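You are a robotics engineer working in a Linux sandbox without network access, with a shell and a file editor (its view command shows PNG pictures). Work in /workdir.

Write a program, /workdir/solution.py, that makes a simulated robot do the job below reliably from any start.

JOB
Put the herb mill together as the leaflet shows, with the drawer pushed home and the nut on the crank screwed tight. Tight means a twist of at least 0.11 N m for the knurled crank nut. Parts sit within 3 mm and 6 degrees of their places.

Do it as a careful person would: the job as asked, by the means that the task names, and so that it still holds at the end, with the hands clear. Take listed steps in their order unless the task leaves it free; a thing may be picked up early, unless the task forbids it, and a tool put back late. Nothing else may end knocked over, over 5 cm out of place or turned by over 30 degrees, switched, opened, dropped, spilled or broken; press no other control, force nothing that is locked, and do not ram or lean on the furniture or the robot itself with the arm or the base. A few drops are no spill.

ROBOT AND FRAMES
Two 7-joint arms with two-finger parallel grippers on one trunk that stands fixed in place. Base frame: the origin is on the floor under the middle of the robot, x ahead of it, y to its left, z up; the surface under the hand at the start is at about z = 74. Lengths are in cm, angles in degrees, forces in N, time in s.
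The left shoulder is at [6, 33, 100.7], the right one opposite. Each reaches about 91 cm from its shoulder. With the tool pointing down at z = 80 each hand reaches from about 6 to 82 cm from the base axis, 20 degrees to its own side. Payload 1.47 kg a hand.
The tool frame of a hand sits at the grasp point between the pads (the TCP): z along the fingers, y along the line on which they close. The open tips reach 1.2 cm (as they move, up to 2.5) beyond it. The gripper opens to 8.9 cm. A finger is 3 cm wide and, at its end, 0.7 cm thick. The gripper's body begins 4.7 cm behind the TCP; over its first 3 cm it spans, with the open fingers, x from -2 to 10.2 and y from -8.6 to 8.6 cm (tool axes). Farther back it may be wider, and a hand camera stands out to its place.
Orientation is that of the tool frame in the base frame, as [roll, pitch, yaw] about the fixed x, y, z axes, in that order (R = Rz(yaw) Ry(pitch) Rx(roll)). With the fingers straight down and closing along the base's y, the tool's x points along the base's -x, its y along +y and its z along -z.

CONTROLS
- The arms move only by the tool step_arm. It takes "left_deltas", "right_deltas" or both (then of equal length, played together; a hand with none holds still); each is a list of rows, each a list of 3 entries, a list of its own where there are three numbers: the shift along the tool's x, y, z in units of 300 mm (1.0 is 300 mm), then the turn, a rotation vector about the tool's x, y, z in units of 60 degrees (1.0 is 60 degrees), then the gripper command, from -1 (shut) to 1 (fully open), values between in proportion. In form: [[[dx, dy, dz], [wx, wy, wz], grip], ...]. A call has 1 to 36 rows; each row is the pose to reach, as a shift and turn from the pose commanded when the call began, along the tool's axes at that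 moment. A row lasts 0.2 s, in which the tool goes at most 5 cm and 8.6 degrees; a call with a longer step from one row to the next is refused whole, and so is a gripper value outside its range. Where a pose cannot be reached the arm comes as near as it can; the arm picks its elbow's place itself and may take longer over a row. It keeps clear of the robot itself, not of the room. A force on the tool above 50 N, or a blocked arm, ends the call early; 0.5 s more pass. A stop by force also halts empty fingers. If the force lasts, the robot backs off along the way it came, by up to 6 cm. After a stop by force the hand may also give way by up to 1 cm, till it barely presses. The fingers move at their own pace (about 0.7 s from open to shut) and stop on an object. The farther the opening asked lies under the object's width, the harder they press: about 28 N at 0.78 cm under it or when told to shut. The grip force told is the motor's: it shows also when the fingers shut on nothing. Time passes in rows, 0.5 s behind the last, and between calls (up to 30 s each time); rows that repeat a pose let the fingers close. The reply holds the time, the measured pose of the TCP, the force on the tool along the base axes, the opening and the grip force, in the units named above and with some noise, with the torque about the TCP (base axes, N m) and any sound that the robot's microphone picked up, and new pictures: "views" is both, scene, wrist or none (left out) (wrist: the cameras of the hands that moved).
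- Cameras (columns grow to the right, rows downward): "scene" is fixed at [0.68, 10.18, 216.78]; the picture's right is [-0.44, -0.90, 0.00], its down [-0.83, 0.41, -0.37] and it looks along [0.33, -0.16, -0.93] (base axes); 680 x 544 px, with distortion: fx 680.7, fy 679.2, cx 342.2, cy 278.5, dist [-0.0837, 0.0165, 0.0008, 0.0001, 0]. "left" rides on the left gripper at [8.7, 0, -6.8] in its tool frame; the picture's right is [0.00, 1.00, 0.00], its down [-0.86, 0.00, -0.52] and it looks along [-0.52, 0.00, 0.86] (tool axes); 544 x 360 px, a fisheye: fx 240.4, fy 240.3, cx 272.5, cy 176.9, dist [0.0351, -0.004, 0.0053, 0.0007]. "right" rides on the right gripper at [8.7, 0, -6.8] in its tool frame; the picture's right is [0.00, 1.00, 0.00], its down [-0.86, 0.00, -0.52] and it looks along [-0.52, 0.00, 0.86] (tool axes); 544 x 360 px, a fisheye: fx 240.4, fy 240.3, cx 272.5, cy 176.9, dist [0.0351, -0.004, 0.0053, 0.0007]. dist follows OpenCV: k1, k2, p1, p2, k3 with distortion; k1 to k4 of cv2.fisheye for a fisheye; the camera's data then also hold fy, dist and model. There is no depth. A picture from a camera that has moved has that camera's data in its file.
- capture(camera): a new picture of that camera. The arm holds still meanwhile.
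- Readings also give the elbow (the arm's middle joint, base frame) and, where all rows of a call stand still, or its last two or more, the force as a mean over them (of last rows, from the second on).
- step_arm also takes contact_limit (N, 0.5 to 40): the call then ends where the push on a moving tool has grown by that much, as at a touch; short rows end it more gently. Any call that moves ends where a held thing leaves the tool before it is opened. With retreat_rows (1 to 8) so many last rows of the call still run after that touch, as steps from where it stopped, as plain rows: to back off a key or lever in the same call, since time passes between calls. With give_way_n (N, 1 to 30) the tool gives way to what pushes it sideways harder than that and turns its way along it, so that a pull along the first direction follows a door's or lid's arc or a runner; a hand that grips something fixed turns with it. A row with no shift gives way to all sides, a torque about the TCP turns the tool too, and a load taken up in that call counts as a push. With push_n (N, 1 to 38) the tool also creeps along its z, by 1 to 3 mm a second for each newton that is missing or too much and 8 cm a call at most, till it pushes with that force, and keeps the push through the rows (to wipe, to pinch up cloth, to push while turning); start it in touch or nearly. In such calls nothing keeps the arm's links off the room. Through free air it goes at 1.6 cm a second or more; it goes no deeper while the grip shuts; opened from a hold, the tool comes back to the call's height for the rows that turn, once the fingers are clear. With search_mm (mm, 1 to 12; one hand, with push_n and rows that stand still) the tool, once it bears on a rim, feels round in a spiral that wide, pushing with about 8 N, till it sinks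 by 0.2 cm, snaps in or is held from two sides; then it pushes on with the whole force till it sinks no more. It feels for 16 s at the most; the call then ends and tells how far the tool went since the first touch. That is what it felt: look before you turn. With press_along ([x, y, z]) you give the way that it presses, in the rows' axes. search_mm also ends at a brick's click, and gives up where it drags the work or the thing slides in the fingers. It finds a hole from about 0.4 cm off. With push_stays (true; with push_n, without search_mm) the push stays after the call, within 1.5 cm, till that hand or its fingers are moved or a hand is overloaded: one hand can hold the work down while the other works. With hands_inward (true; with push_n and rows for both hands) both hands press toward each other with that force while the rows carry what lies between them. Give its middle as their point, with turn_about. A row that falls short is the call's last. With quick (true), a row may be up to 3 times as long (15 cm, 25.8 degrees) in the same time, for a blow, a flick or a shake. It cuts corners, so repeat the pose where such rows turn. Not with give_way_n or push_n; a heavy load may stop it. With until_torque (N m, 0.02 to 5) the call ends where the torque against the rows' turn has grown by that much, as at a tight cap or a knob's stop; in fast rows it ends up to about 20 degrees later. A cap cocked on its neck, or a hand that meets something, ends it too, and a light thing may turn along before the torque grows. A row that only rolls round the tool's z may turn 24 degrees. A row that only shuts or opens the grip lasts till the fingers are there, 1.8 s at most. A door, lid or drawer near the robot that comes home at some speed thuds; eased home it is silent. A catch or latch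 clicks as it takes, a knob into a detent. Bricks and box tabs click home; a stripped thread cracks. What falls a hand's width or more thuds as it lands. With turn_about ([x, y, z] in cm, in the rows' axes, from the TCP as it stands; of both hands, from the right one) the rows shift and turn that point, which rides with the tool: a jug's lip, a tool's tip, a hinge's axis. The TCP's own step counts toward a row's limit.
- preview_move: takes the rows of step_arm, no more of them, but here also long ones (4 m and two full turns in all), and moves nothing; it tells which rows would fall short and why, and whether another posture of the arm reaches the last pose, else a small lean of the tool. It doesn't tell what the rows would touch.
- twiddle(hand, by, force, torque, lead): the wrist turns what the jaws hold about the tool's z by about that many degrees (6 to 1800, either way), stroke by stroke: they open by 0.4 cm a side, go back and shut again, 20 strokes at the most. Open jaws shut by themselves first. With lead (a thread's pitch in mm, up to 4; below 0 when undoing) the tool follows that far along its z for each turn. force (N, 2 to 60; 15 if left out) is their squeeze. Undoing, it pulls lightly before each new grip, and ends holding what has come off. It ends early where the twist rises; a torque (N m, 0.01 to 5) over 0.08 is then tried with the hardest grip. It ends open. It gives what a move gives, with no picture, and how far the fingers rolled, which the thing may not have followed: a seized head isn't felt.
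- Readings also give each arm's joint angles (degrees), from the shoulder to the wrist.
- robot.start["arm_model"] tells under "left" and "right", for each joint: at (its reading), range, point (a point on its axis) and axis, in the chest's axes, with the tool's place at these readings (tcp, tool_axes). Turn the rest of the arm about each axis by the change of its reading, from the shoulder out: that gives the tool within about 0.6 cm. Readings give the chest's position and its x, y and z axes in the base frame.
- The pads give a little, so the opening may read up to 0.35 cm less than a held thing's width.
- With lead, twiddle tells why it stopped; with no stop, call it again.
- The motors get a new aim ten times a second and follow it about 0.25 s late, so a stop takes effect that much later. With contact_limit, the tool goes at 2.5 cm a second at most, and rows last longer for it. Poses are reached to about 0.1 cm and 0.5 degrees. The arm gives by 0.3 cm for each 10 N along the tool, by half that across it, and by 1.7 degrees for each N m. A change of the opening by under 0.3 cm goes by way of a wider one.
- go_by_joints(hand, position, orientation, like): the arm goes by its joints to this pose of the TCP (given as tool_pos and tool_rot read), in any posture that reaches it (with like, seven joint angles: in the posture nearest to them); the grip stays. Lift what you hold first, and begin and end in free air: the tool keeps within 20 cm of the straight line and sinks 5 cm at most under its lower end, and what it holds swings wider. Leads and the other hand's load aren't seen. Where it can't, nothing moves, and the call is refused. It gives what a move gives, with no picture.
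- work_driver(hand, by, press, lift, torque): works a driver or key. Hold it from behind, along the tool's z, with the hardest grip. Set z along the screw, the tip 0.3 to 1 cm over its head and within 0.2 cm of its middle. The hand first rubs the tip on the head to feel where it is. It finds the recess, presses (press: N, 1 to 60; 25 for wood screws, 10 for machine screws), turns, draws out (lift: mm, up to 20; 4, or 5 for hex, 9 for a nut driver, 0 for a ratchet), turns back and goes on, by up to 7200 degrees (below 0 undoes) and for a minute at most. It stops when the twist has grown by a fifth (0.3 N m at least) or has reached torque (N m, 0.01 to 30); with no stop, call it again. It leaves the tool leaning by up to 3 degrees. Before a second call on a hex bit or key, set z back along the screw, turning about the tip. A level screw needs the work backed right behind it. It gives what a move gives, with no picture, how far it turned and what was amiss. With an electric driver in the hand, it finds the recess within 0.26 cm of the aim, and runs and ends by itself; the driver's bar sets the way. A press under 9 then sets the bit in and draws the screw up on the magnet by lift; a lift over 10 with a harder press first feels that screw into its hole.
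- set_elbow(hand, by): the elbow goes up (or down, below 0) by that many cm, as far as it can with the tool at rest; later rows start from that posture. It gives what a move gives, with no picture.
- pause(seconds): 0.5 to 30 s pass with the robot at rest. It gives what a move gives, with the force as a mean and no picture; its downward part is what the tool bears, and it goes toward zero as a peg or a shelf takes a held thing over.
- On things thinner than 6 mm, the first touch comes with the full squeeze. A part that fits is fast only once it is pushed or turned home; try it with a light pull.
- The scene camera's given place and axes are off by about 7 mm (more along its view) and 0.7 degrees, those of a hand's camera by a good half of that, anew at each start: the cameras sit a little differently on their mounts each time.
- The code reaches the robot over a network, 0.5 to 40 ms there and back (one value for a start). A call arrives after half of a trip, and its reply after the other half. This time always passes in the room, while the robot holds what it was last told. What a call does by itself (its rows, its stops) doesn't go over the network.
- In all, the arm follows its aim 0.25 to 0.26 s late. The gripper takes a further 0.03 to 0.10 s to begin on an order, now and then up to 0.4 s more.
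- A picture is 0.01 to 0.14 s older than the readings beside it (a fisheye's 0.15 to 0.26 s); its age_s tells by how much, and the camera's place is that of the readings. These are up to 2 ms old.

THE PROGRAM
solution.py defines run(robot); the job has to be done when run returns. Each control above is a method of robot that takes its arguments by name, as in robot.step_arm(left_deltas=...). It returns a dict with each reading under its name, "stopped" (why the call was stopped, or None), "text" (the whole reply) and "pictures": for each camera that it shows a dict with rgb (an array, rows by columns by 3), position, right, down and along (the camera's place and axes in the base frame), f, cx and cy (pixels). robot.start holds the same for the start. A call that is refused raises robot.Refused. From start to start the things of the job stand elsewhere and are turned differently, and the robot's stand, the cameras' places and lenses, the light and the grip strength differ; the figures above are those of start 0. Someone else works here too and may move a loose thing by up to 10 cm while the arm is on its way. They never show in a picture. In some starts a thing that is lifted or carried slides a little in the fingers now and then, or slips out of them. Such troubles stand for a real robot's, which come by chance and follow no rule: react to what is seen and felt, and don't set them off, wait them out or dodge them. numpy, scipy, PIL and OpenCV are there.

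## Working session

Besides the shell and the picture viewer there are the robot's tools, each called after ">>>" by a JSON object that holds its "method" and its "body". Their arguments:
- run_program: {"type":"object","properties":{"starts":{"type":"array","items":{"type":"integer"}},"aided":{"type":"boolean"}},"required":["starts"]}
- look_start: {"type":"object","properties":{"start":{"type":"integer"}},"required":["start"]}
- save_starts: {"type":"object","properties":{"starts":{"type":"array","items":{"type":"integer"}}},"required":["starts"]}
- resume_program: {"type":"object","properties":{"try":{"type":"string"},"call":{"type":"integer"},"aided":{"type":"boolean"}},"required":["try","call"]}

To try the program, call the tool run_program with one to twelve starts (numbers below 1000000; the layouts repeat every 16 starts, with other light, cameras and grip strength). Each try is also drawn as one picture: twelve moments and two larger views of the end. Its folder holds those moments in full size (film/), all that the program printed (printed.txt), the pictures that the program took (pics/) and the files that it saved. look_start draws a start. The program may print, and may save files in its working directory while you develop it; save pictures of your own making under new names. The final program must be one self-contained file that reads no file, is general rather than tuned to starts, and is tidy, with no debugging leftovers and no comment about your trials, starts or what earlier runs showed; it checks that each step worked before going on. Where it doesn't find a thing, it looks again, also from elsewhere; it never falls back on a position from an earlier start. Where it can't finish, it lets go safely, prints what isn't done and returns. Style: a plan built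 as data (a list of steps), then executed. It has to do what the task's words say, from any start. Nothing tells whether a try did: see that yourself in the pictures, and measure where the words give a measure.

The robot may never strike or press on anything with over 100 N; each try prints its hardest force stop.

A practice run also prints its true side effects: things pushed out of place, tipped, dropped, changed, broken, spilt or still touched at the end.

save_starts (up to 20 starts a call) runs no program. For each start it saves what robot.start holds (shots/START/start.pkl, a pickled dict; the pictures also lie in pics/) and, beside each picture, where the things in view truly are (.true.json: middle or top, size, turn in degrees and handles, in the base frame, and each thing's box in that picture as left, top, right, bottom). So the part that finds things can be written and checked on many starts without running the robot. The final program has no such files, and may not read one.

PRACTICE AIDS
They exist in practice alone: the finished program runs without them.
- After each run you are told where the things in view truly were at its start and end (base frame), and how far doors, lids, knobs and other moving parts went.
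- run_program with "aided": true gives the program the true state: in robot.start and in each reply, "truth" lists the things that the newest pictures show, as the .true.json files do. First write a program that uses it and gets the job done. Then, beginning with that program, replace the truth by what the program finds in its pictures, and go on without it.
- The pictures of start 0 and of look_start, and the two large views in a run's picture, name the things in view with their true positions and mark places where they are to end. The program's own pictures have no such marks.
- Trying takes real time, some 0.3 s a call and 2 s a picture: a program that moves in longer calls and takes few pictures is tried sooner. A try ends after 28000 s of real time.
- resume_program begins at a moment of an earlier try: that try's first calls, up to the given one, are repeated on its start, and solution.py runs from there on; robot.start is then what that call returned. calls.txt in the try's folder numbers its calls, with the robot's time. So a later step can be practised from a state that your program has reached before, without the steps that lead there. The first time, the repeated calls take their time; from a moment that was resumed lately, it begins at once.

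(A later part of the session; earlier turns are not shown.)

View /workdir/runs/023_start176/pics/497_right.png

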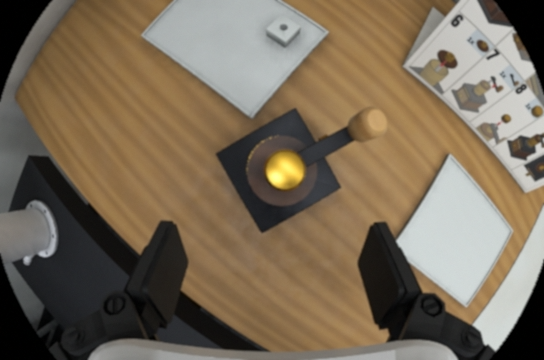

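View /workdir/runs/023_start177/film.png

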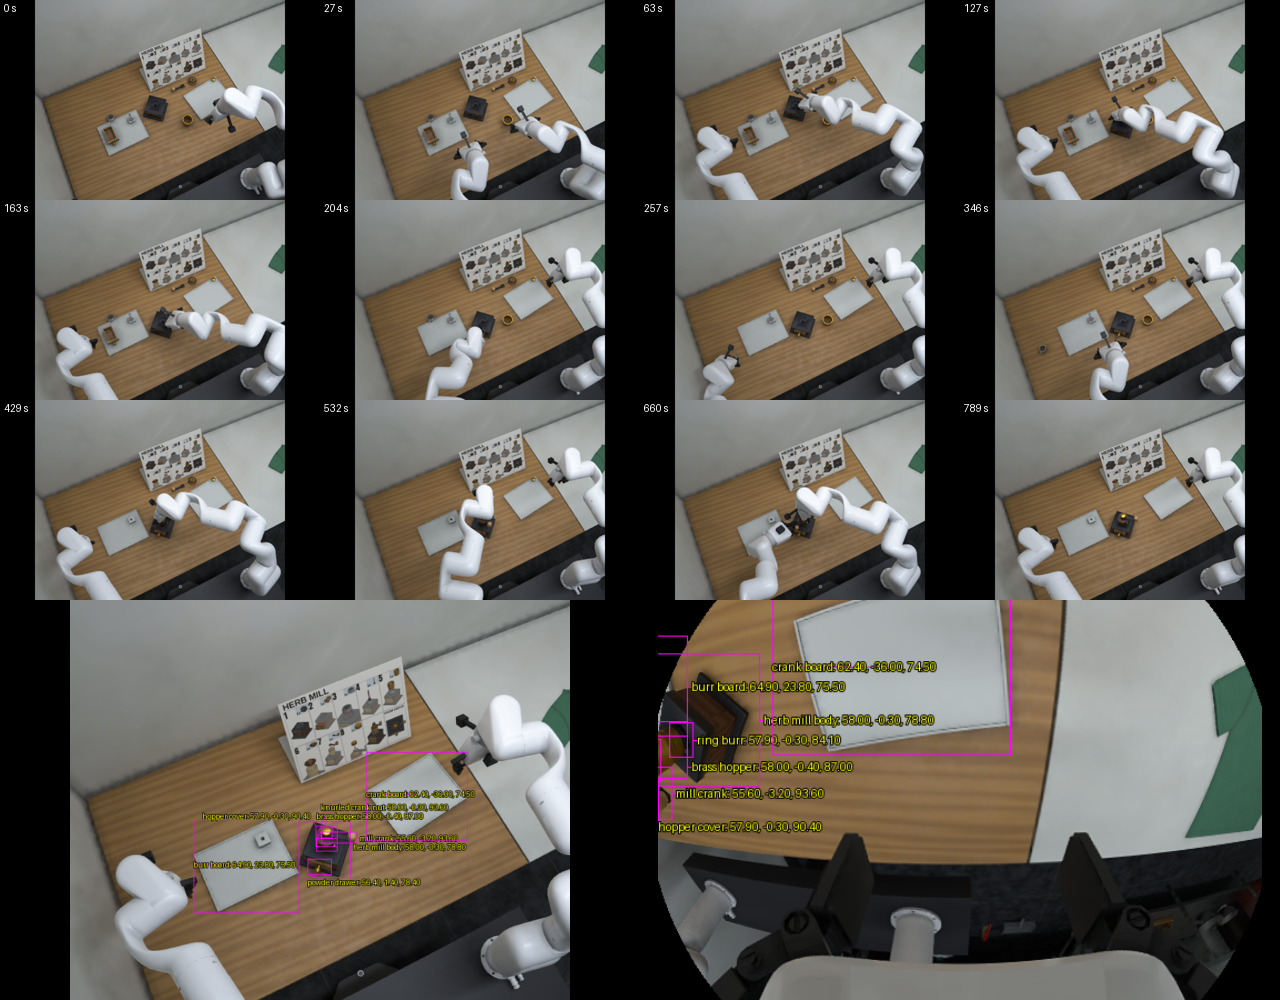

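```bash
cd /workdir/runs && cat 023_start176/pics/497_right.json; echo; ls 023_start177/pics | grep png | tr '\n' ' '; sed -n 100,150p 023_start177/calls.txt | tr '\n' ';'; cat 023_start177/printed.txt
```

```text
{"position": [48.16, 1.01, 110.85], "right": [0.6272, -0.7788, -0.0052], "down": [-0.7785, -0.6272, 0.0244], "along": [-0.0222, -0.0113, -0.9997], "f": 240.4, "cx": 272.5, "cy": 176.9, "fy": 240.3, "dist": [0.0351, -0.004, 0.0053, 0.0007], "model": "fisheye", "age_s": 0.213}
000_left.png 000_right.png 000_scene.png 007_left.png 008_right.png 011_left.png 012_right.png 014_left.png 015_right.png 018_left.png 019_right.png 024_left.png 027_left.png 029_left.png 033_right.png 036_right.png 038_right.png 042_left.png 048_right.png 060_left.png 063_left.png 065_left.png 069_right.png 072_right.png 074_right.png 078_left.png 080_left.png 090_left.png 104_left.png 107_left.png 109_left.png 111_left.png 114_left.png 130_left.png 131_right.png 134_left.png 135_right.png 137_left.png 138_right.png 140_left.png 141_right.png 146_left.png 148_left.png 151_left.png 152_right.png 155_left.png 156_right.png 158_left.png 159_right.png 161_left.png 162_right.png 167_left.png 169_left.png 178_left.png 185_left.png 187_left.png 189_left.png 199_left.png 205_left.png 210_right.png 212_right.png 221_right.png 228_right.png 230_right.png 232_right.png 244_right.png 246_right.png 254_right.png 263_right.png 265_right.png 267_right.png 282_left.png 284_left.png 292_left.png 298_left.png 301_right.png 303_right.png 313_right.png 341_right.png 411_right.png 422_right.png 431_right.png 434_right.png 438_left.png 100 257.1 s step_arm;101 258.6 s set_elbow;102 261.1 s step_arm;103 262.0 s step_arm;104 263.4 s step_arm;105 267.0 s step_arm;106 270.1 s step_arm;107 270.1 s capture;108 270.1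 s capture;109 273.2 s step_arm;110 273.2 s capture;111 273.3 s capture;112 276.7 s step_arm;113 276.7 s capture;114 276.8 s capture;115 279.9 s step_arm;116 279.9 s capture;117 279.9 s capture;118 300.7 s step_arm;119 302.3 s go_by_joints;120 306.4 s step_arm;121 306.4 s capture;122 309.5 s step_arm;123 309.5 s capture;124 313.0 s step_arm;125 315.8 s step_arm;126 315.8 s capture;127 315.8 s capture;128 318.9 s step_arm;129 318.9 s capture;130 319.0 s capture;131 322.5 s step_arm;132 322.5 s capture;133 322.6 s capture;134 325.6 s step_arm;135 325.6 s capture;136 325.6 s capture;137 345.6 s step_arm;138 346.9 s go_by_joints;139 351.3 s step_arm;140 351.3 s capture;141 354.7 s step_arm;142 354.8 s capture;143 355.5 s step_arm;144 357.7 s step_arm;145 358.4 s step_arm;146 359.1 s step_arm;147 359.9 s step_arm;148 361.0 s step_arm;149 366.2 s step_arm;150 366.3 s capture;seat the ring burr in the notches: a move ended early: stopped in row 14 (left hand): the arm was blocked (forearm on something outside); the commanded pose is now the measured one
seat the ring burr in the notches: the ring burr is no longer where it was
The herb mill is put together.
```

```bash
cd /workdir && wc -l src/*.py && cat src/7_job.py
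```

```text
   105 src/1_core.py
   119 src/2_shapes.py
   128 src/2b_parts.py
   229 src/3_vision.py
   130 src/3b_hunt.py
   155 src/4_arms.py
   276 src/5_scene.py
   314 src/6_planning.py
   713 src/7_job.py
  2169 total


# ------------------------------------------------------------------------------------------ job

# Where the cameras look down from: x, the distance to the hand's own side and the height over the table.
STATIONS = ((48, 42, 37), (68, 42, 34), (68, 15, 34), (48, 15, 37))
MORE_STATIONS = ((42, 28, 40), (58, 50, 34), (58, 28, 32), (78, 28, 32), (58, 13, 32))

WIGGLES = [radius * towards(angle) for radius, step in ((0, 360), (0.13, 90), (0.27, 60), (0.45, 45))
           for angle in range(0, 360, step)]
NOWHERE = np.zeros(GRID, bool)

# The thread's pitch, how far over its seat the nut meets the thread, one stroke's turn and the final twist in N m.
PITCH, THREAD_START, STROKE, TIGHT = 0.125, 0.82, 170, 0.15

# The crank has play on the square. Stopped this far short, both it and the spindle are within their limits.
CRANK_END = 3.5


class Job:
    """The skills that the plan is made of. Each raises Setback when its own check fails."""

    def __init__(self, robot):
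        self.robot, self.arms, self.scene = robot, Arms(robot), Scene()
        self.mounts = {hand: MOUNT for hand in HANDS}
        self.calibrated = False
        self.held = None

    # moving

    def travel(self, goals, opening=None):
        """Takes hands to poses, over whatever is in between."""
        heights, paths = self.scene.ceiling(), {}
        for hand, goal in goals.items():
            carrying = self.held is not None and self.held.hand == hand
            clouds = [hand_cloud(round(self.arms.width(hand), 1))]
            if carrying:
                clouds.append(self.held.cloud())
            elif opening is not None:
                self.arms.grip[hand] = opening
                clouds.append(hand_cloud(opening))
            paths[hand] = plan_route(heights, hand, self.arms.sweep(hand, goal), np.vstack(clouds), carrying)
        stopped = self.arms.play(paths)
        self.check_hold()
        if stopped:
            raise Setback(f"a move ended early: {stopped}")
        for hand in goals:
            self.arms.tuck_elbow(hand)

    def park(self, hand):
        if norm(origin(self.arms.aim[hand]) - origin(REST[hand])) > 1:
            self.travel({hand: REST[hand]})
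            self.arms.straighten(hand)

    def bring(self, hand, goal, opening=None):
        """One hand goes to work while the other keeps out of its way."""
        self.park(OTHER[hand])
        if self.held is None and self.arms.winding(hand) > 60:
            self.park(hand)
        self.travel({hand: goal}, opening)

    def descend(self, hand, goal, opening, complaint):
        """Brings an empty hand over a pose and feels its way down to it."""
        self.bring(hand, shift(z=HOVER) @ goal, opening)
        if self.arms.move(hand, goal, step=0.5, contact_limit=4):
            self.arms.nudge(hand, HOVER * UP)
            raise Setback(complaint)

    def check_hold(self):
        """Notices when the held part has dropped, or hangs from the fingers by something else."""
        grasp, arms, scene = self.held, self.arms, self.scene
        if grasp is None or abs(arms.width(grasp.hand) - grasp.grip.width) < 0.5:
            return
        scene.lose(grasp.name, arms.pose(grasp.hand) @ inverse(grasp.tool))
        tips = place(arms.pose(grasp.hand), (0, 0, tip(0)))
        if SPINDLE in scene.seated and norm(tips - place(scene.pose(SPINDLE), (0, 0, 10))) < 4:
            self.release(2 * HOVER)
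            raise Setback(f"the {grasp.name} slipped out of the fingers round the spindle")
        arms.set_grip(grasp.hand, 0)
        width = arms.width(grasp.hand)
        if width < 0.15:
            self.held = None
            raise Setback(f"the {grasp.name} slipped out of the fingers")
        grasp.grip, grasp.sag = replace(grasp.grip, width=width, opening=min(width + 3, FULL_OPENING)), 8
        raise Setback(f"the {grasp.name} hangs askew in the fingers")

    def release(self, rise=HOVER):
        hand, grip = self.held.hand, self.held.grip
        self.held = None
        self.arms.set_grip(hand, min(grip.opening, grip.width + 1.6))
        self.arms.nudge(hand, rise * UP, step=2, hold=1)

    # looking

    def shoot(self, hand):
        picture = self.robot.capture(camera=hand)["pictures"][hand]
        return View(picture, hand, self.arms.pose(hand), self.arms.width(hand), self.mounts)

    def look(self, hand, target, distance, subject, **wish):
        self.bring(hand, plan_viewpoint(self.scene, hand, target, distance, subject, **wish), FULL_OPENING)
        return self.shoot(hand)

    def look_around(self, hand, target, subject, offset=0):
        """Close views of a point from the left, the front and the right."""
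        wishes = (85 - offset, 10), (offset, 45), (-85 + offset, 10)
        return [self.look(hand, target, 22, subject, turned=turned, lean=lean) for turned, lean in wishes]

    def tour(self, stations):
        """Both cameras look straight down on the table from a few places, mirrored left and right."""
        views, heights, camera_down = [], self.scene.ceiling(), pointing(0, leaning(31, 0))
        for x, y, height in stations:
            goals = {}
            for hand in HANDS:
                goal = aimed(np.array([x, y * SIDE[hand], TABLE]), height, camera_down)
                rise = lift_needed(heights, hand, goal, hand_cloud(FULL_OPENING)) + TRAVEL_GAP
                if rise < 10:
                    goals[hand] = shift(z=max(rise, 0)) @ goal
            if goals:
                self.travel(goals, FULL_OPENING)
            views += [self.shoot(hand) for hand in goals]
        return views

    def survey(self):
        """Finds the body and all loose parts anew; what is missed is sought from other places."""
        scene, views = self.scene, []
        scene.complete = False
        for stations in (STATIONS, MORE_STATIONS):
            for hand in HANDS:
                self.park(hand)
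            views += self.tour(stations)
            scene.map_table(views)
            body = scene.search_body(views)
            missing = [BODY]
            if body is not None:
                moved = inverse(scene.poses.get(BODY, body)) @ body
                if not self.calibrated or norm(origin(moved)) > 0.7 or norm(turn_of(moved)) > 6:
                    self.study_body(body, views)
                    scene.map_table(views)
                missing = scene.find_parts(views)
                if stations is MORE_STATIONS or set(missing) <= set(scene.fallen):
                    missing = [name for name in missing if not self.track_down(name, views)]
            if not missing:
                scene.complete = True
                return
        raise Setback(f"not found: {', '.join(missing)}")

    def study_body(self, body, earlier=()):
        """Measures the body from all round. The first time, this also calibrates both cameras."""
        scene, views = self.scene, list(earlier)
        scene.poses[BODY] = body
        for hand in HANDS:
            views += self.look_around(hand, origin(body) + 6 * UP, scene.mill())
        if self.calibrated:
            body, support = scene.measure(BODY, views, body, (1, 1, 0, 0, 0, 5), (20, 12, 8, 5, 3, 2, 2))
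        else:
            self.mounts.update({hand: MOUNT for hand in HANDS})
            for chosen, reaches in ((earlier, (8, 5, 3)), (views, (8, 5, 3, 2, 2))):
                body, support = fit(chosen, SHAPES[BODY], body, (1, 1, 0, 0, 0, 5), reaches, mount_slack=6 * [0.4])
        if support < 0.45:
            raise Setback("the body does not match what the cameras see")
        scene.poses[BODY] = body
        if not self.calibrated:
            self.find_mouth(views)
            self.calibrated = True

    def find_mouth(self, views):
        """The notches of the collar give the body's x axis, and the label on its front tells which way."""
        scene, body = self.scene, self.scene.pose(BODY)
        quarters = round(wrap(yaw_of(scene.best_turn(BODY, views, body, [])) - yaw_of(body)) / 90)
        faces = [body @ turn(z=90 * quarters + by) for by in (0, 180)]
        for distance, turned in ((16, 0), (20, 60), (20, -60)):
            target = min((place(face, (0, -distance, 8)) for face in faces), key=lambda point: point[0])
            views = [*views, self.look(nearest_hand(target), target, 20, [BODY], turned=turned)]
            evidence = [label_evidence(views, face) for face in faces]
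            if abs(evidence[0] - evidence[1]) > 0.015:
                scene.poses[BODY] = faces[int(np.argmax(evidence))]
                return
        raise Setback("the front of the body cannot be made out")

    def update(self, name, view):
        """Measures a loose part again. Returns whether it is still about where it was."""
        before = self.scene.pose(name)
        if not is_flat(before):
            return self.scene.measure(name, [view], before, NEAR, (3, 2))[1] > 0.33
        pose, support = self.scene.measure(name, [view], before, FLAT, (8, 5, 3, 2, 2))
        if support < 0.4:
            return False
        self.scene.poses[name] = pose if name != SPINDLE else shift(*origin(pose) - origin(before)) @ before
        return True

    def track_down(self, name, views):
        """Looks for a part wherever the views hint at it, and where it fell."""
        scene, tried = self.scene, []
        points = scene.suspects(name, views)
        points[1:1] = [scene.fallen[name]] if name in scene.fallen else []
        for point in points:
            if len(tried) < 3 and all(norm((point - other)[:2]) > 4 for other in tried):
                tried.append(point)
                if self.examine(name, point):
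                    return True
        return False

    def examine(self, name, point):
        """Makes out from several sides how a part near a point lies. Returns whether it is there."""
        scene, views, radius = self.scene, [], 10
        scene.forget(name)
        point = np.r_[point[:2], min(point[2], scene.heights(0.25)[cells_of(point)] + 6)]
        for count in range(3):
            hand = OTHER[nearest_hand(point)] if count == 1 and abs(point[1]) < 12 else nearest_hand(point)
            with suppress(Setback):
                views += self.look_around(hand, point, [], 30 * count)
            hits = scene.hunt(name, views[-6:], point, radius) if views else []
            if hits and hits[0][0] > 0.05:
                score, support, pose = hits[0]
                middle = place(pose, SHAPES[name].middle)
                if norm(middle - point) < 3 and score > 0.15 and support > 0.5:
                    scene.note(name, pose)
                    return True
                point, radius = middle, 5
        return False

    def glance(self, name):
        """Looks at a part and checks that neither it nor one of its neighbours has been moved."""
        scene = self.scene
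        middle = place(scene.pose(name), SHAPES[name].middle)
        if name in scene.fallen or not is_flat(scene.pose(name)):
            if not self.examine(name, middle):
                raise Setback(f"the {name} is no longer where it was")
            return
        view = self.look(nearest_hand(middle), middle, 25, [name])
        others = [other for other in scene.poses if other != name and scene.in_plain_sight(other, view)]
        if not self.update(name, view) or any(
                scene.measure(other, [view], scene.pose(other), FREE, (3, 2))[1] < 0.33 for other in others):
            raise Setback("something has been moved")
        if name == RING:
            scene.poses[RING] = scene.best_turn(RING, [view], scene.pose(RING), scene.things([RING]))

    def check_body(self, view, held=()):
        """Checks that the body has not been moved. A view from above also refines its pose."""
        scene, before = self.scene, self.scene.pose(BODY)
        if view.shows(place(before, SHAPES[BODY].points)).mean() > 0.25:
            body, support = scene.measure(BODY, [view], before, (0.2, 0.2, 0, 0, 0, 0.3), (4, 3, 2, 2), held=held)
            if support < 0.35:
                raise Setback("the body is no longer where it was")
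            if angle_between(view.tool[:3, 2], -UP) < 40:
                scene.poses[BODY] = body

    def check_seat(self, name, view, seat):
        """Measures a part on the mill and checks that it is down in its seat."""
        scene = self.scene
        slack = 0.15, 0.15, 0.5, 2, 8 if name == CRANK else 2, 4
        pose, support = scene.measure(name, [view], seat, slack, pivot=seat)
        gap = pose[2, 3] - seat[2, 3]
        if support < 0.35 or gap > PARTS[name].last_gap + 0.15:
            scene.forget(name)
            scene.lose(name, seat)
            raise Setback(f"the {name} is not in its seat")
        scene.seat(name, shift(z=-gap) @ pose)

    # taking and putting

    def pick(self, name, goals, fitting):
        """Takes a part for one of the goals. Returns False if no grasp suits."""
        scene, arms = self.scene, self.arms
        for _ in range(3):
            grasp = plan_grasp(scene, name, goals, fitting)
            if grasp is None:
                return False
            hand, before = grasp.hand, scene.pose(name)
            self.bring(hand, shift(z=HOVER) @ before @ grasp.tool, grasp.grip.opening)
            if not self.update(name, self.shoot(hand)):
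                raise Setback(f"the {name} is no longer where it was")
            change = inverse(before) @ scene.pose(name)
            if norm(origin(change)) < 0.4 and norm(turn_of(change)) < 8:
                break
        else:
            raise Setback(f"the {name} cannot be pinned down")
        tool = scene.pose(name) @ grasp.tool
        arms.move(hand, shift(z=HOVER - 1) @ tool)
        if arms.move(hand, tool, step=0.5, contact_limit=5) and norm(origin(arms.pose(hand)) - origin(tool)) > 0.3:
            arms.nudge(hand, HOVER * UP)
            raise Setback(f"the fingers met something on their way to the {name}")
        arms.home_in(hand, tool, (0, 0, tip(grasp.grip.width)))
        arms.set_grip(hand, 0)
        self.held = grasp
        if abs(arms.width(hand) - grasp.grip.width) > 0.35:
            self.release()
            raise Setback(f"the fingers missed the {name}")
        scene.forget(name)
        return True

    def check_in_hand(self):
        """Measures how the held part sits in the fingers. A change too slight for a slide counts by half."""
        grasp, scene = self.held, self.scene
        view = self.shoot(grasp.hand)
        pose, pads = view.tool @ inverse(grasp.tool), view.tool @ shift(z=tip(grasp.grip.width) - 0.5)
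        kept, kept_support = scene.measure(grasp.name, [view], pose, NEAR, (3, 2, 2), pads)
        slides = product((0, 0.5, 1, 1.5), (0, 12, -12)) if kept_support < 0.6 else [(0, 0)]
< truncated lines 310-402 >
...l
        if norm(turn_of(slide)) > 7 or norm(origin(slide)) > 1:
            raise Setback(f"the {grasp.name} has slid in the fingers")
        self.check_body(view, [(SHAPES[grasp.name], view.tool @ inverse(grasp.tool))])
        return scene.pose(BODY) @ inverse(before) @ grasp.goal

    # the steps of the plan

    def make_room(self):
        """Brings the body to where both hands reach it and clears the table in front of its mouth."""
        scene = self.scene
        for _ in range(12):
            body = scene.pose(BODY)
            site, push = plan_site(scene)
            area = work_area(body, site)
            crowd = in_the_way(scene, area, [SPINDLE] if push else [SPINDLE, DRAWER])
            if crowd:
                self.glance(crowd[0])
                self.set_aside(crowd[0], site, area | (norm(CELLS - origin(site)) < 19))
            elif push:
                self.draw_body(site, *push)
            else:
                return
        raise Setback("the body is not yet within reach")

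    def draw_body(self, site, hand, start, end):
        arms = self.arms
        self.bring(hand, shift(z=HOVER) @ start, PUSH_OPENING)
        self.check_body(self.shoot(hand))
        self.descend(hand, start, PUSH_OPENING, "the fingers did not get behind the body")
        stopped = arms.move(hand, end, step=0.6)
        back = origin(start) - origin(end)
        for goal in 2 * [shift(*2.2 * back / norm(back)) @ arms.aim[hand]]:
            arms.move(hand, goal, step=1)
        arms.nudge(hand, HOVER * UP)
        self.scene.poses[BODY] = site
        if stopped:
            raise Setback(f"drawing the body ended early: {stopped}")
        self.study_body(site)

    def slide_drawer_in(self):
        scene, arms = self.scene, self.arms
        self.make_room()
        self.fetch(DRAWER, lambda: seats_of(DRAWER, scene.pose(BODY)))
        if in_the_way(scene, self.runway(), [SPINDLE]):
            raise Setback("something lies in front of the mouth")
        seat, hand = self.present() @ shift(z=0.06), self.held.hand
        self.insert(seat @ shift(y=-8.4), 0.9)
        deep = seat @ shift(y=-DRAWER_RELEASE) @ self.held.tool
        for _ in range(3):
            left = (origin(deep) - origin(arms.pose(hand))) @ seat[:3, 1]
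            if left > 0.5:
                arms.nudge(hand, left * seat[:3, 1], step=0.3, give_way_n=1.5, contact_limit=10)
                self.check_hold()
        left = (origin(deep) - origin(arms.pose(hand))) @ seat[:3, 1]
        if left > 1:
            arms.nudge(hand, (left - 7) * seat[:3, 1], step=0.5, give_way_n=1.5)
            raise Setback("the drawer jams")
        scene.seat(DRAWER, seat @ shift(y=-DRAWER_RELEASE - left, z=-0.06))
        self.release()

    def push_drawer_home(self):
        """Shut fingers push on the knob till the drawer stops."""
        scene, arms = self.scene, self.arms
        body = scene.pose(BODY)
        home = seats_of(DRAWER, body)[0]
        options = [(hand, pointing(yaw_of(body) + yaw)) for hand in HANDS for yaw in (-90, 90)]
        heights, cloud = scene.heights(0.75, scene.mill()), hand_cloud(0.0)
        points = place(scene.pose(DRAWER), (0, -8.3, 3.7)), place(home, (0, -7.55, 3.7))
        for hand, down in sorted(options, key=lambda option: norm(origin(arms.aim[option[0]]) - origin(home))):
            start, end = (shift(*point) @ down for point in points)
            if all(reachable(hand, pose) and lift_needed(heights, hand, pose, cloud) < 0 for pose in (start, end)):
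                break
        else:
            raise Setback("no hand gets behind the knob")
        self.descend(hand, start, 0.0, "the fingers did not get behind the knob")
        for limit in (8, 12):
            arms.move(hand, shift(*0.8 * body[:3, 1]) @ end, step=0.3, contact_limit=limit)
            left = (origin(end) - origin(arms.pose(hand))) @ body[:3, 1]
            if left < 0.2:
                break
        arms.nudge(hand, -1.5 * body[:3, 1])
        arms.nudge(hand, (HOVER + 2) * UP)
        scene.seat(DRAWER, home @ shift(y=-max(left, 0)))
        view = self.look(hand, place(home, (0, -7, 3)), 20, scene.mill())
        pose, support = scene.measure(DRAWER, [view], scene.pose(DRAWER), (0.1, 0.5, 0.05, 0.3, 0.3, 0.3), pivot=home)
        if support < 0.35 or origin(inverse(home) @ pose)[1] < -0.25:
            raise Setback("the drawer is not home")

    def mount(self, name):
        """Puts a part on the mill from above."""
        scene = self.scene
        if name in scene.seated:
            return
        self.fetch(name, lambda: self.crank_seats() if name == CRANK else seats_of(name, scene.pose(BODY)))
        seat, hand = self.present(), self.held.hand
        self.insert(seat, PARTS[name].lead_in)
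        placed = self.arms.pose(hand) @ inverse(self.held.tool)
        seat = standing(*(origin(placed) + origin(seat))[:2] / 2, yaw_of(placed), seat[2, 3])
        scene.seat(name, seat)
        self.release(max(TABLE + 23 - self.arms.aim[hand][2, 3], HOVER))
        self.check_seat(name, self.shoot(hand), seat @ turn(y=8) if name == CRANK else seat)

    def crank_seats(self):
        """The crank goes on the square in any turn that leaves room for the finger that will block it."""
        body = self.scene.pose(BODY)
        seats = seats_of(CRANK, standing(*origin(body)[:2], yaw_of(self.scene.pose(SPINDLE))))
        return [seat for seat in seats if abs(wrap(yaw_of(seat) - BLOCKER_BEARINGS[0])) > 40]

    def stroke_start(self, point):
        return bearing("right", point) + 58

    def start_nut(self):
        """Sets the nut on the thread, turns it on and pulls lightly to feel that it has caught."""
        scene, arms = self.scene, self.arms
        self.fetch(NUT, lambda: seats_of(NUT, scene.pose(BODY)))
        grasp = self.held
        grasp.goal = grasp.goal @ turn(z=self.stroke_start(origin(grasp.goal)) - yaw_of(grasp.goal @ grasp.tool))
        entry = self.present() @ shift(z=THREAD_START)
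        self.insert(entry, 0.9)
        for _ in range(2):
            arms.move("right", arms.aim["right"] @ turn(z=STROKE / 2), push_n=3)
        down = arms.aim["right"]
        caught = arms.nudge("right", 0.45 * UP, step=0.1, contact_limit=2)
        self.check_hold()
        if not caught:
            arms.nudge("right", 2 * UP)
            raise Setback("the nut has not caught the thread")
        arms.move("right", down)
        scene.seat(NUT, standing(*origin(down @ inverse(grasp.tool))[:2], z=entry[2, 3] - PITCH * STROKE / 360))
        self.release()

    def find_crank(self):
        """Looks down on the mill and measures where the crank points and where the nut is."""
        scene = self.scene
        view = self.look("right", origin(scene.pose(CRANK)), 19, scene.mill())
        hub = origin(scene.pose(CRANK))
        starts = [shift(*hub) @ turn(z=yaw) @ turn(y=tilt_of(scene.pose(CRANK))) for yaw in range(0, 360, 10)]
        rough = max(starts, key=lambda pose: scene.measure(CRANK, [view], pose, (0, 0, 0, 0, 3, 5), (6, 3), pose)[1])
        pose, support = scene.measure(CRANK, [view], rough, (0.2, 0.2, 0.05, 1, 5, 5), (6, 4, 3, 2), rough)
        if support < 0.4:
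            raise Setback("the crank is not to be seen on the mill")
        scene.seat(CRANK, pose)
        pose, support = scene.measure(NUT, [view], scene.pose(NUT), (0.2, 0.2, 0.05, 0, 0, 0))
        if support < 0.4:
            raise Setback("the nut is not to be seen on the spindle")
        scene.seat(NUT, pose)

    def reach_for_nut(self):
        nut, grip = origin(self.scene.pose(NUT)), PARTS[NUT].grips[0]
        tool = shift(*nut) @ grip.tool(self.stroke_start(nut))
        self.travel({"right": shift(z=HOVER) @ tool}, grip.opening)
        if self.arms.move("right", tool, step=0.5, contact_limit=4):
            self.arms.nudge("right", HOVER * UP)
            raise Setback("the fingers met something on their way to the nut")
        self.arms.home_in("right", tool)
        return tool

    def stroke(self, tool, angle, sink, **options):
        """Takes the nut afresh at the start of the wrist's range and turns it clockwise."""
        arms, grip = self.arms, PARTS[NUT].grips[0]
        if angle_between(arms.aim["right"][:3, 0], tool[:3, 0]) > 2:
            arms.set_grip("right", grip.width + 0.9)
            arms.move("right", tool, swing=22)
        arms.set_grip("right", 0)
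        if abs(arms.width("right") - grip.width) > 0.35:
            raise Setback("the fingers missed the nut")
        return arms.move("right", shift(z=-sink) @ tool @ turn(z=angle), **options)

    def leave_nut(self):
        self.arms.set_grip("right", PARTS[NUT].grips[0].opening)
        self.arms.nudge("right", (HOVER + 2) * UP)

    def tighten_nut(self):
        """The left hand holds a finger in the way of the crank's knob while the right one screws."""
        scene, arms = self.scene, self.arms
        self.find_crank()
        axis, crank = origin(scene.pose(BODY)), yaw_of(scene.pose(CRANK))
        side = next(angle for angle in BLOCKER_BEARINGS if abs(wrap(crank - angle)) > 29)
        tips = axis + 5.5 * towards(side) + 19.6 * UP
        blocker = shift(*tips) @ pointing(side, leaning(70, side + 180)) @ shift(z=-tip(0))
        outside = shift(*12 * towards(side) + 2 * UP) @ blocker
        self.park("right")
        self.travel({"left": outside}, 0.0)
        try:
            if arms.move("left", blocker, step=1, contact_limit=4):
                raise Setback("the left hand met something on its way to the crank")
            tool = self.reach_for_nut()
            try:
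                self.run_nut_down(tool)
            finally:
                self.leave_nut()
        finally:
            arms.nudge("left", 0.5 * towards(side - 90))
            arms.move("left", outside, step=1.5)

    def run_nut_down(self, tool):
        scene, arms = self.scene, self.arms
        seat_level = TABLE + PARTS[NUT].seat[2]
        for _ in range(22):
            sink = np.clip(scene.pose(NUT)[2, 3] - seat_level, 0, PITCH * STROKE / 360)
            stopped = self.stroke(tool, STROKE, sink, swing=22, until_torque=0.1)
            if stopped:
                break
            tool = shift(z=-sink) @ tool
            scene.seat(NUT, shift(z=-sink) @ scene.pose(NUT))
        for _ in range(3):
            stopped = arms.twiddle("right", by=720, force=15, torque=TIGHT, lead=10 * PITCH)
            if "torque asked" in str(stopped):
                scene.seat(NUT, standing(*origin(scene.pose(NUT))[:2], z=seat_level))
                scene.seat(CRANK, shift(*origin(scene.pose(CRANK))))
                return
        raise Setback("the nut does not get tight")

    def turn_crank(self):
        """Turns the crank, by the nut and in the tightening sense, to where the leaflet shows it."""
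        scene = self.scene
        for _ in range(5):
            self.find_crank()
            angle = wrap(yaw_of(scene.pose(CRANK)) - yaw_of(scene.pose(BODY)) - CRANK_END - 170) + 170
            if abs(angle) < 1.5:
                return
            tool = self.reach_for_nut()
            try:
                self.stroke(tool, min(angle, STROKE), 0, swing=8)
            finally:
                self.leave_nut()
        raise Setback("the crank does not point the right way")

    def inspect(self):
        """A last look at the finished mill."""
        scene = self.scene
        views = [self.look(hand, place(scene.pose(BODY), (0, 0, 14)), 24, scene.mill(), lean=lean)
                 for hand, lean in (("right", 5), ("left", 5))]
        for name in (HOPPER, COVER, CRANK, NUT):
            seat = seats_of(name, scene.pose(BODY))[0]
            pose, support = scene.measure(name, views, seat, (0.3, 0.3, 0.02, 2, 2, 5), pivot=seat)
            if support < 0.35 or norm(origin(pose) - origin(seat)) > 0.4:
                raise Setback(f"the {name} is not in its place")

    def clear_hands(self):
        for hand in HANDS:
            self.park(hand)

    # setbacks

    def recover(self):
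        """Puts down what a hand still holds and looks at the whole table again."""
        if self.held:
            self.unload()
        self.survey()

    def unload(self):
        grasp, scene = self.held, self.scene
        scene.poses[grasp.name] = self.arms.pose(grasp.hand) @ inverse(grasp.tool)
        spots = plan_spots(scene, grasp.name, scene.pose(BODY), self.runway())[grasp.hand]
        spots = [(cost, goal) for cost, goal in spots if not (grasp.sag and grasp.name == SPINDLE and is_flat(goal))]
        scene.forget(grasp.name)
        goals = (plan_goal(grasp, spots, scene.heights(0.75), False, tipping) for tipping in TIPPINGS)
        grasp.goal = next((goal for goal in goals if goal is not None), None)
        if grasp.goal is None:
            self.let_go()
        else:
            self.put_down()

    def let_go(self):
        """Lowers whatever is still held until it rests on something, and opens the hand."""
        if self.held:
            self.arms.nudge(self.held.hand, -30 * UP, step=0.5, contact_limit=3)
            self.scene.lose(self.held.name, self.arms.pose(self.held.hand) @ inverse(self.held.tool))
            self.release()


# ----------------------------------------------------------------------------------------- plan

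@dataclass(frozen=True)
class Step:
    task: str
    skill: object
    arguments: tuple = ()


PLAN = [
    Step("find the body and the parts", Job.survey),
    Step("slide the drawer into the body", Job.slide_drawer_in),
    Step("push the drawer home", Job.push_drawer_home),
    Step("seat the ring burr in the notches", Job.mount, (RING,)),
    Step("set the spindle through the ring", Job.mount, (SPINDLE,)),
    Step("put the hopper on", Job.mount, (HOPPER,)),
    Step("put the cover on", Job.mount, (COVER,)),
    Step("put the crank on the square", Job.mount, (CRANK,)),
    Step("start the nut on its thread", Job.start_nut),
    Step("screw the nut tight", Job.tighten_nut),
    Step("turn the crank to the side", Job.turn_crank),
    Step("check the finished mill", Job.inspect),
    Step("take the hands away", Job.clear_hands),
]
ATTEMPTS = 12


def attempt(job, step):
    """Does one step, looking again and repeating it after a setback. Returns whether it worked."""
    for count in range(ATTEMPTS):
        try:
            if count and step.skill is not Job.survey:
                job.recover()
            step.skill(job, *step.arguments)
            return True
        except (Setback, job.robot.Refused) as setback:
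            print(f"{step.task}: {setback}")
    return False


def run(robot):
    job = Job(robot)
    for index, step in enumerate(PLAN):
        if not attempt(job, step):
            print("Not done: " + "; ".join(left.task for left in PLAN[index:-1]))
            with suppress(Setback, robot.Refused):
                job.let_go()
                job.clear_hands()
            return
    print("The herb mill is put together.")
```

```bash
cd /workdir && sed -n 305,405p src/7_job.py
```

```text
        if support < kept_support + 0.08 or (norm(origin(slide)) < 0.25 and norm(turn_of(slide)) < 2.5):
            seen = shift(*(origin(kept) - origin(pose)) / 2) @ pose
        grasp.tool = inverse(seen) @ view.tool
        return view

    def insert(self, seat, lead_in):
        """Feels the held part into a seat, trying a little to each side whenever it lands on a rim."""
        arms, hand, tool, name = self.arms, self.held.hand, self.held.tool, self.held.name
        part = PARTS[name]
        lever, axis, gap = place(inverse(tool), part.nose), seat[:3, :3] @ part.way, lead_in
        across = np.array([[1, 0, 0], np.cross(part.way, [1, 0, 0])])
        pattern = [shift(*wiggle[:2] @ across) for wiggle in WIGGLES]
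        pattern[5:5] = [turn(z=by) for by in part.twists]
        tries, rim = list(pattern), lead_in
        while tries:
            offset = tries.pop(0)
            if gap > 1.6 and abs(yaw_of(offset)) > 0:
                continue
            goal = seat @ offset @ tool
            arms.home_in(hand, shift(*-gap * axis) @ goal, lever, axis)
            arms.move(hand, shift(*0.6 * axis) @ goal, step=0.25, contact_limit=3)
            self.check_hold()
            left = (origin(goal) - origin(arms.pose(hand))) @ axis
            if left < part.last_gap:
                return
            if left < rim - 0.8:
                seat, tries, rim = seat @ offset, pattern[1:], left
            gap = min(left + 0.35, lead_in)
            arms.nudge(hand, -0.4 * axis)
        arms.nudge(hand, -(lead_in + 1 - gap) * axis, step=0.5)
        raise Setback(f"the {name} does not go in")

    def put_down(self):
        """Sets the held part down at its goal on the table, or the spindle back in its stand."""
        grasp, arms = self.held, self.arms
        upright = tilt_of(grasp.goal) < 1
        into_stand = grasp.name == SPINDLE and upright
        self.bring(grasp.hand, shift(z=grasp.sag + (4 if into_stand else 2.2)) @ grasp.goal @ grasp.tool)
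        if into_stand:
            self.check_in_hand()
            self.insert(grasp.goal, 2.5)
        else:
            arms.move(grasp.hand, shift(z=-1) @ grasp.goal @ grasp.tool, step=0.3, contact_limit=3)
        self.scene.poses[grasp.name] = grasp.goal
        if not upright:
            self.scene.lose(grasp.name, grasp.goal)
        self.release()

    def set_aside(self, name, site, keep_out):
        """Moves a part to a bare spot, where it stands level and is easy to take."""
        if self.pick(name, plan_spots(self.scene, name, site, keep_out), fitting=False):
            self.put_down()
        else:
            self.shove(name)

    def shove(self, name):
        hand, start, end = plan_shove(self.scene, name)
        self.descend(hand, start, 0.0, f"the fingers did not get behind the {name}")
        self.arms.move(hand, end, step=0.5, contact_limit=8)
        way = origin(self.arms.pose(hand)) - origin(start)
        self.arms.nudge(hand, -way / max(norm(way), 1))
        self.arms.nudge(hand, HOVER * UP)
        self.scene.poses[name] = shift(*0.8 * way[:2]) @ self.scene.pose(name)
        self.scene.lose(name, self.scene.pose(name))

    def runway(self):
        body = self.scene.pose(BODY)
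        return NOWHERE if DRAWER in self.scene.seated else work_area(body, body)

    def fetch(self, name, seats):
        """Takes a part so that it can be fitted, setting it down once in between if need be."""
        scene = self.scene
        for _ in range(6):
            self.glance(name)
            goals = {hand: [(0, seat) for seat in seats()] for hand in hands_for(name)}
            if (is_flat(scene.pose(name)) or name == SPINDLE) and self.pick(name, goals, fitting=True):
                return
            self.set_aside(name, scene.pose(BODY), self.runway())
        raise Setback(f"the {name} cannot be taken the right way")

    def present(self):
        """Holds the part in front of its seat and measures it and the mill together. Returns the seat."""
        grasp, scene = self.held, self.scene
        self.bring(grasp.hand, approach_of(grasp.name, grasp.goal, True)[1] @ grasp.tool)
        planned, before = grasp.tool, scene.pose(BODY)
        view = self.check_in_hand()
        slide = inverse(planned) @ grasp.tool
        if norm(turn_of(slide)) > 7 or norm(origin(slide)) > 1:
            raise Setback(f"the {grasp.name} has slid in the fingers")
        self.check_body(view, [(SHAPES[grasp.name], view.tool @ inverse(grasp.tool))])
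        return scene.pose(BODY) @ inverse(before) @ grasp.goal

    # the steps of the plan

    def make_room(self):
        """Brings the body to where both hands reach it and clears the table in front of its mouth."""
        scene = self.scene
        for _ in range(12):
            body = scene.pose(BODY)
            site, push = plan_site(scene)
            area = work_area(body, site)
```

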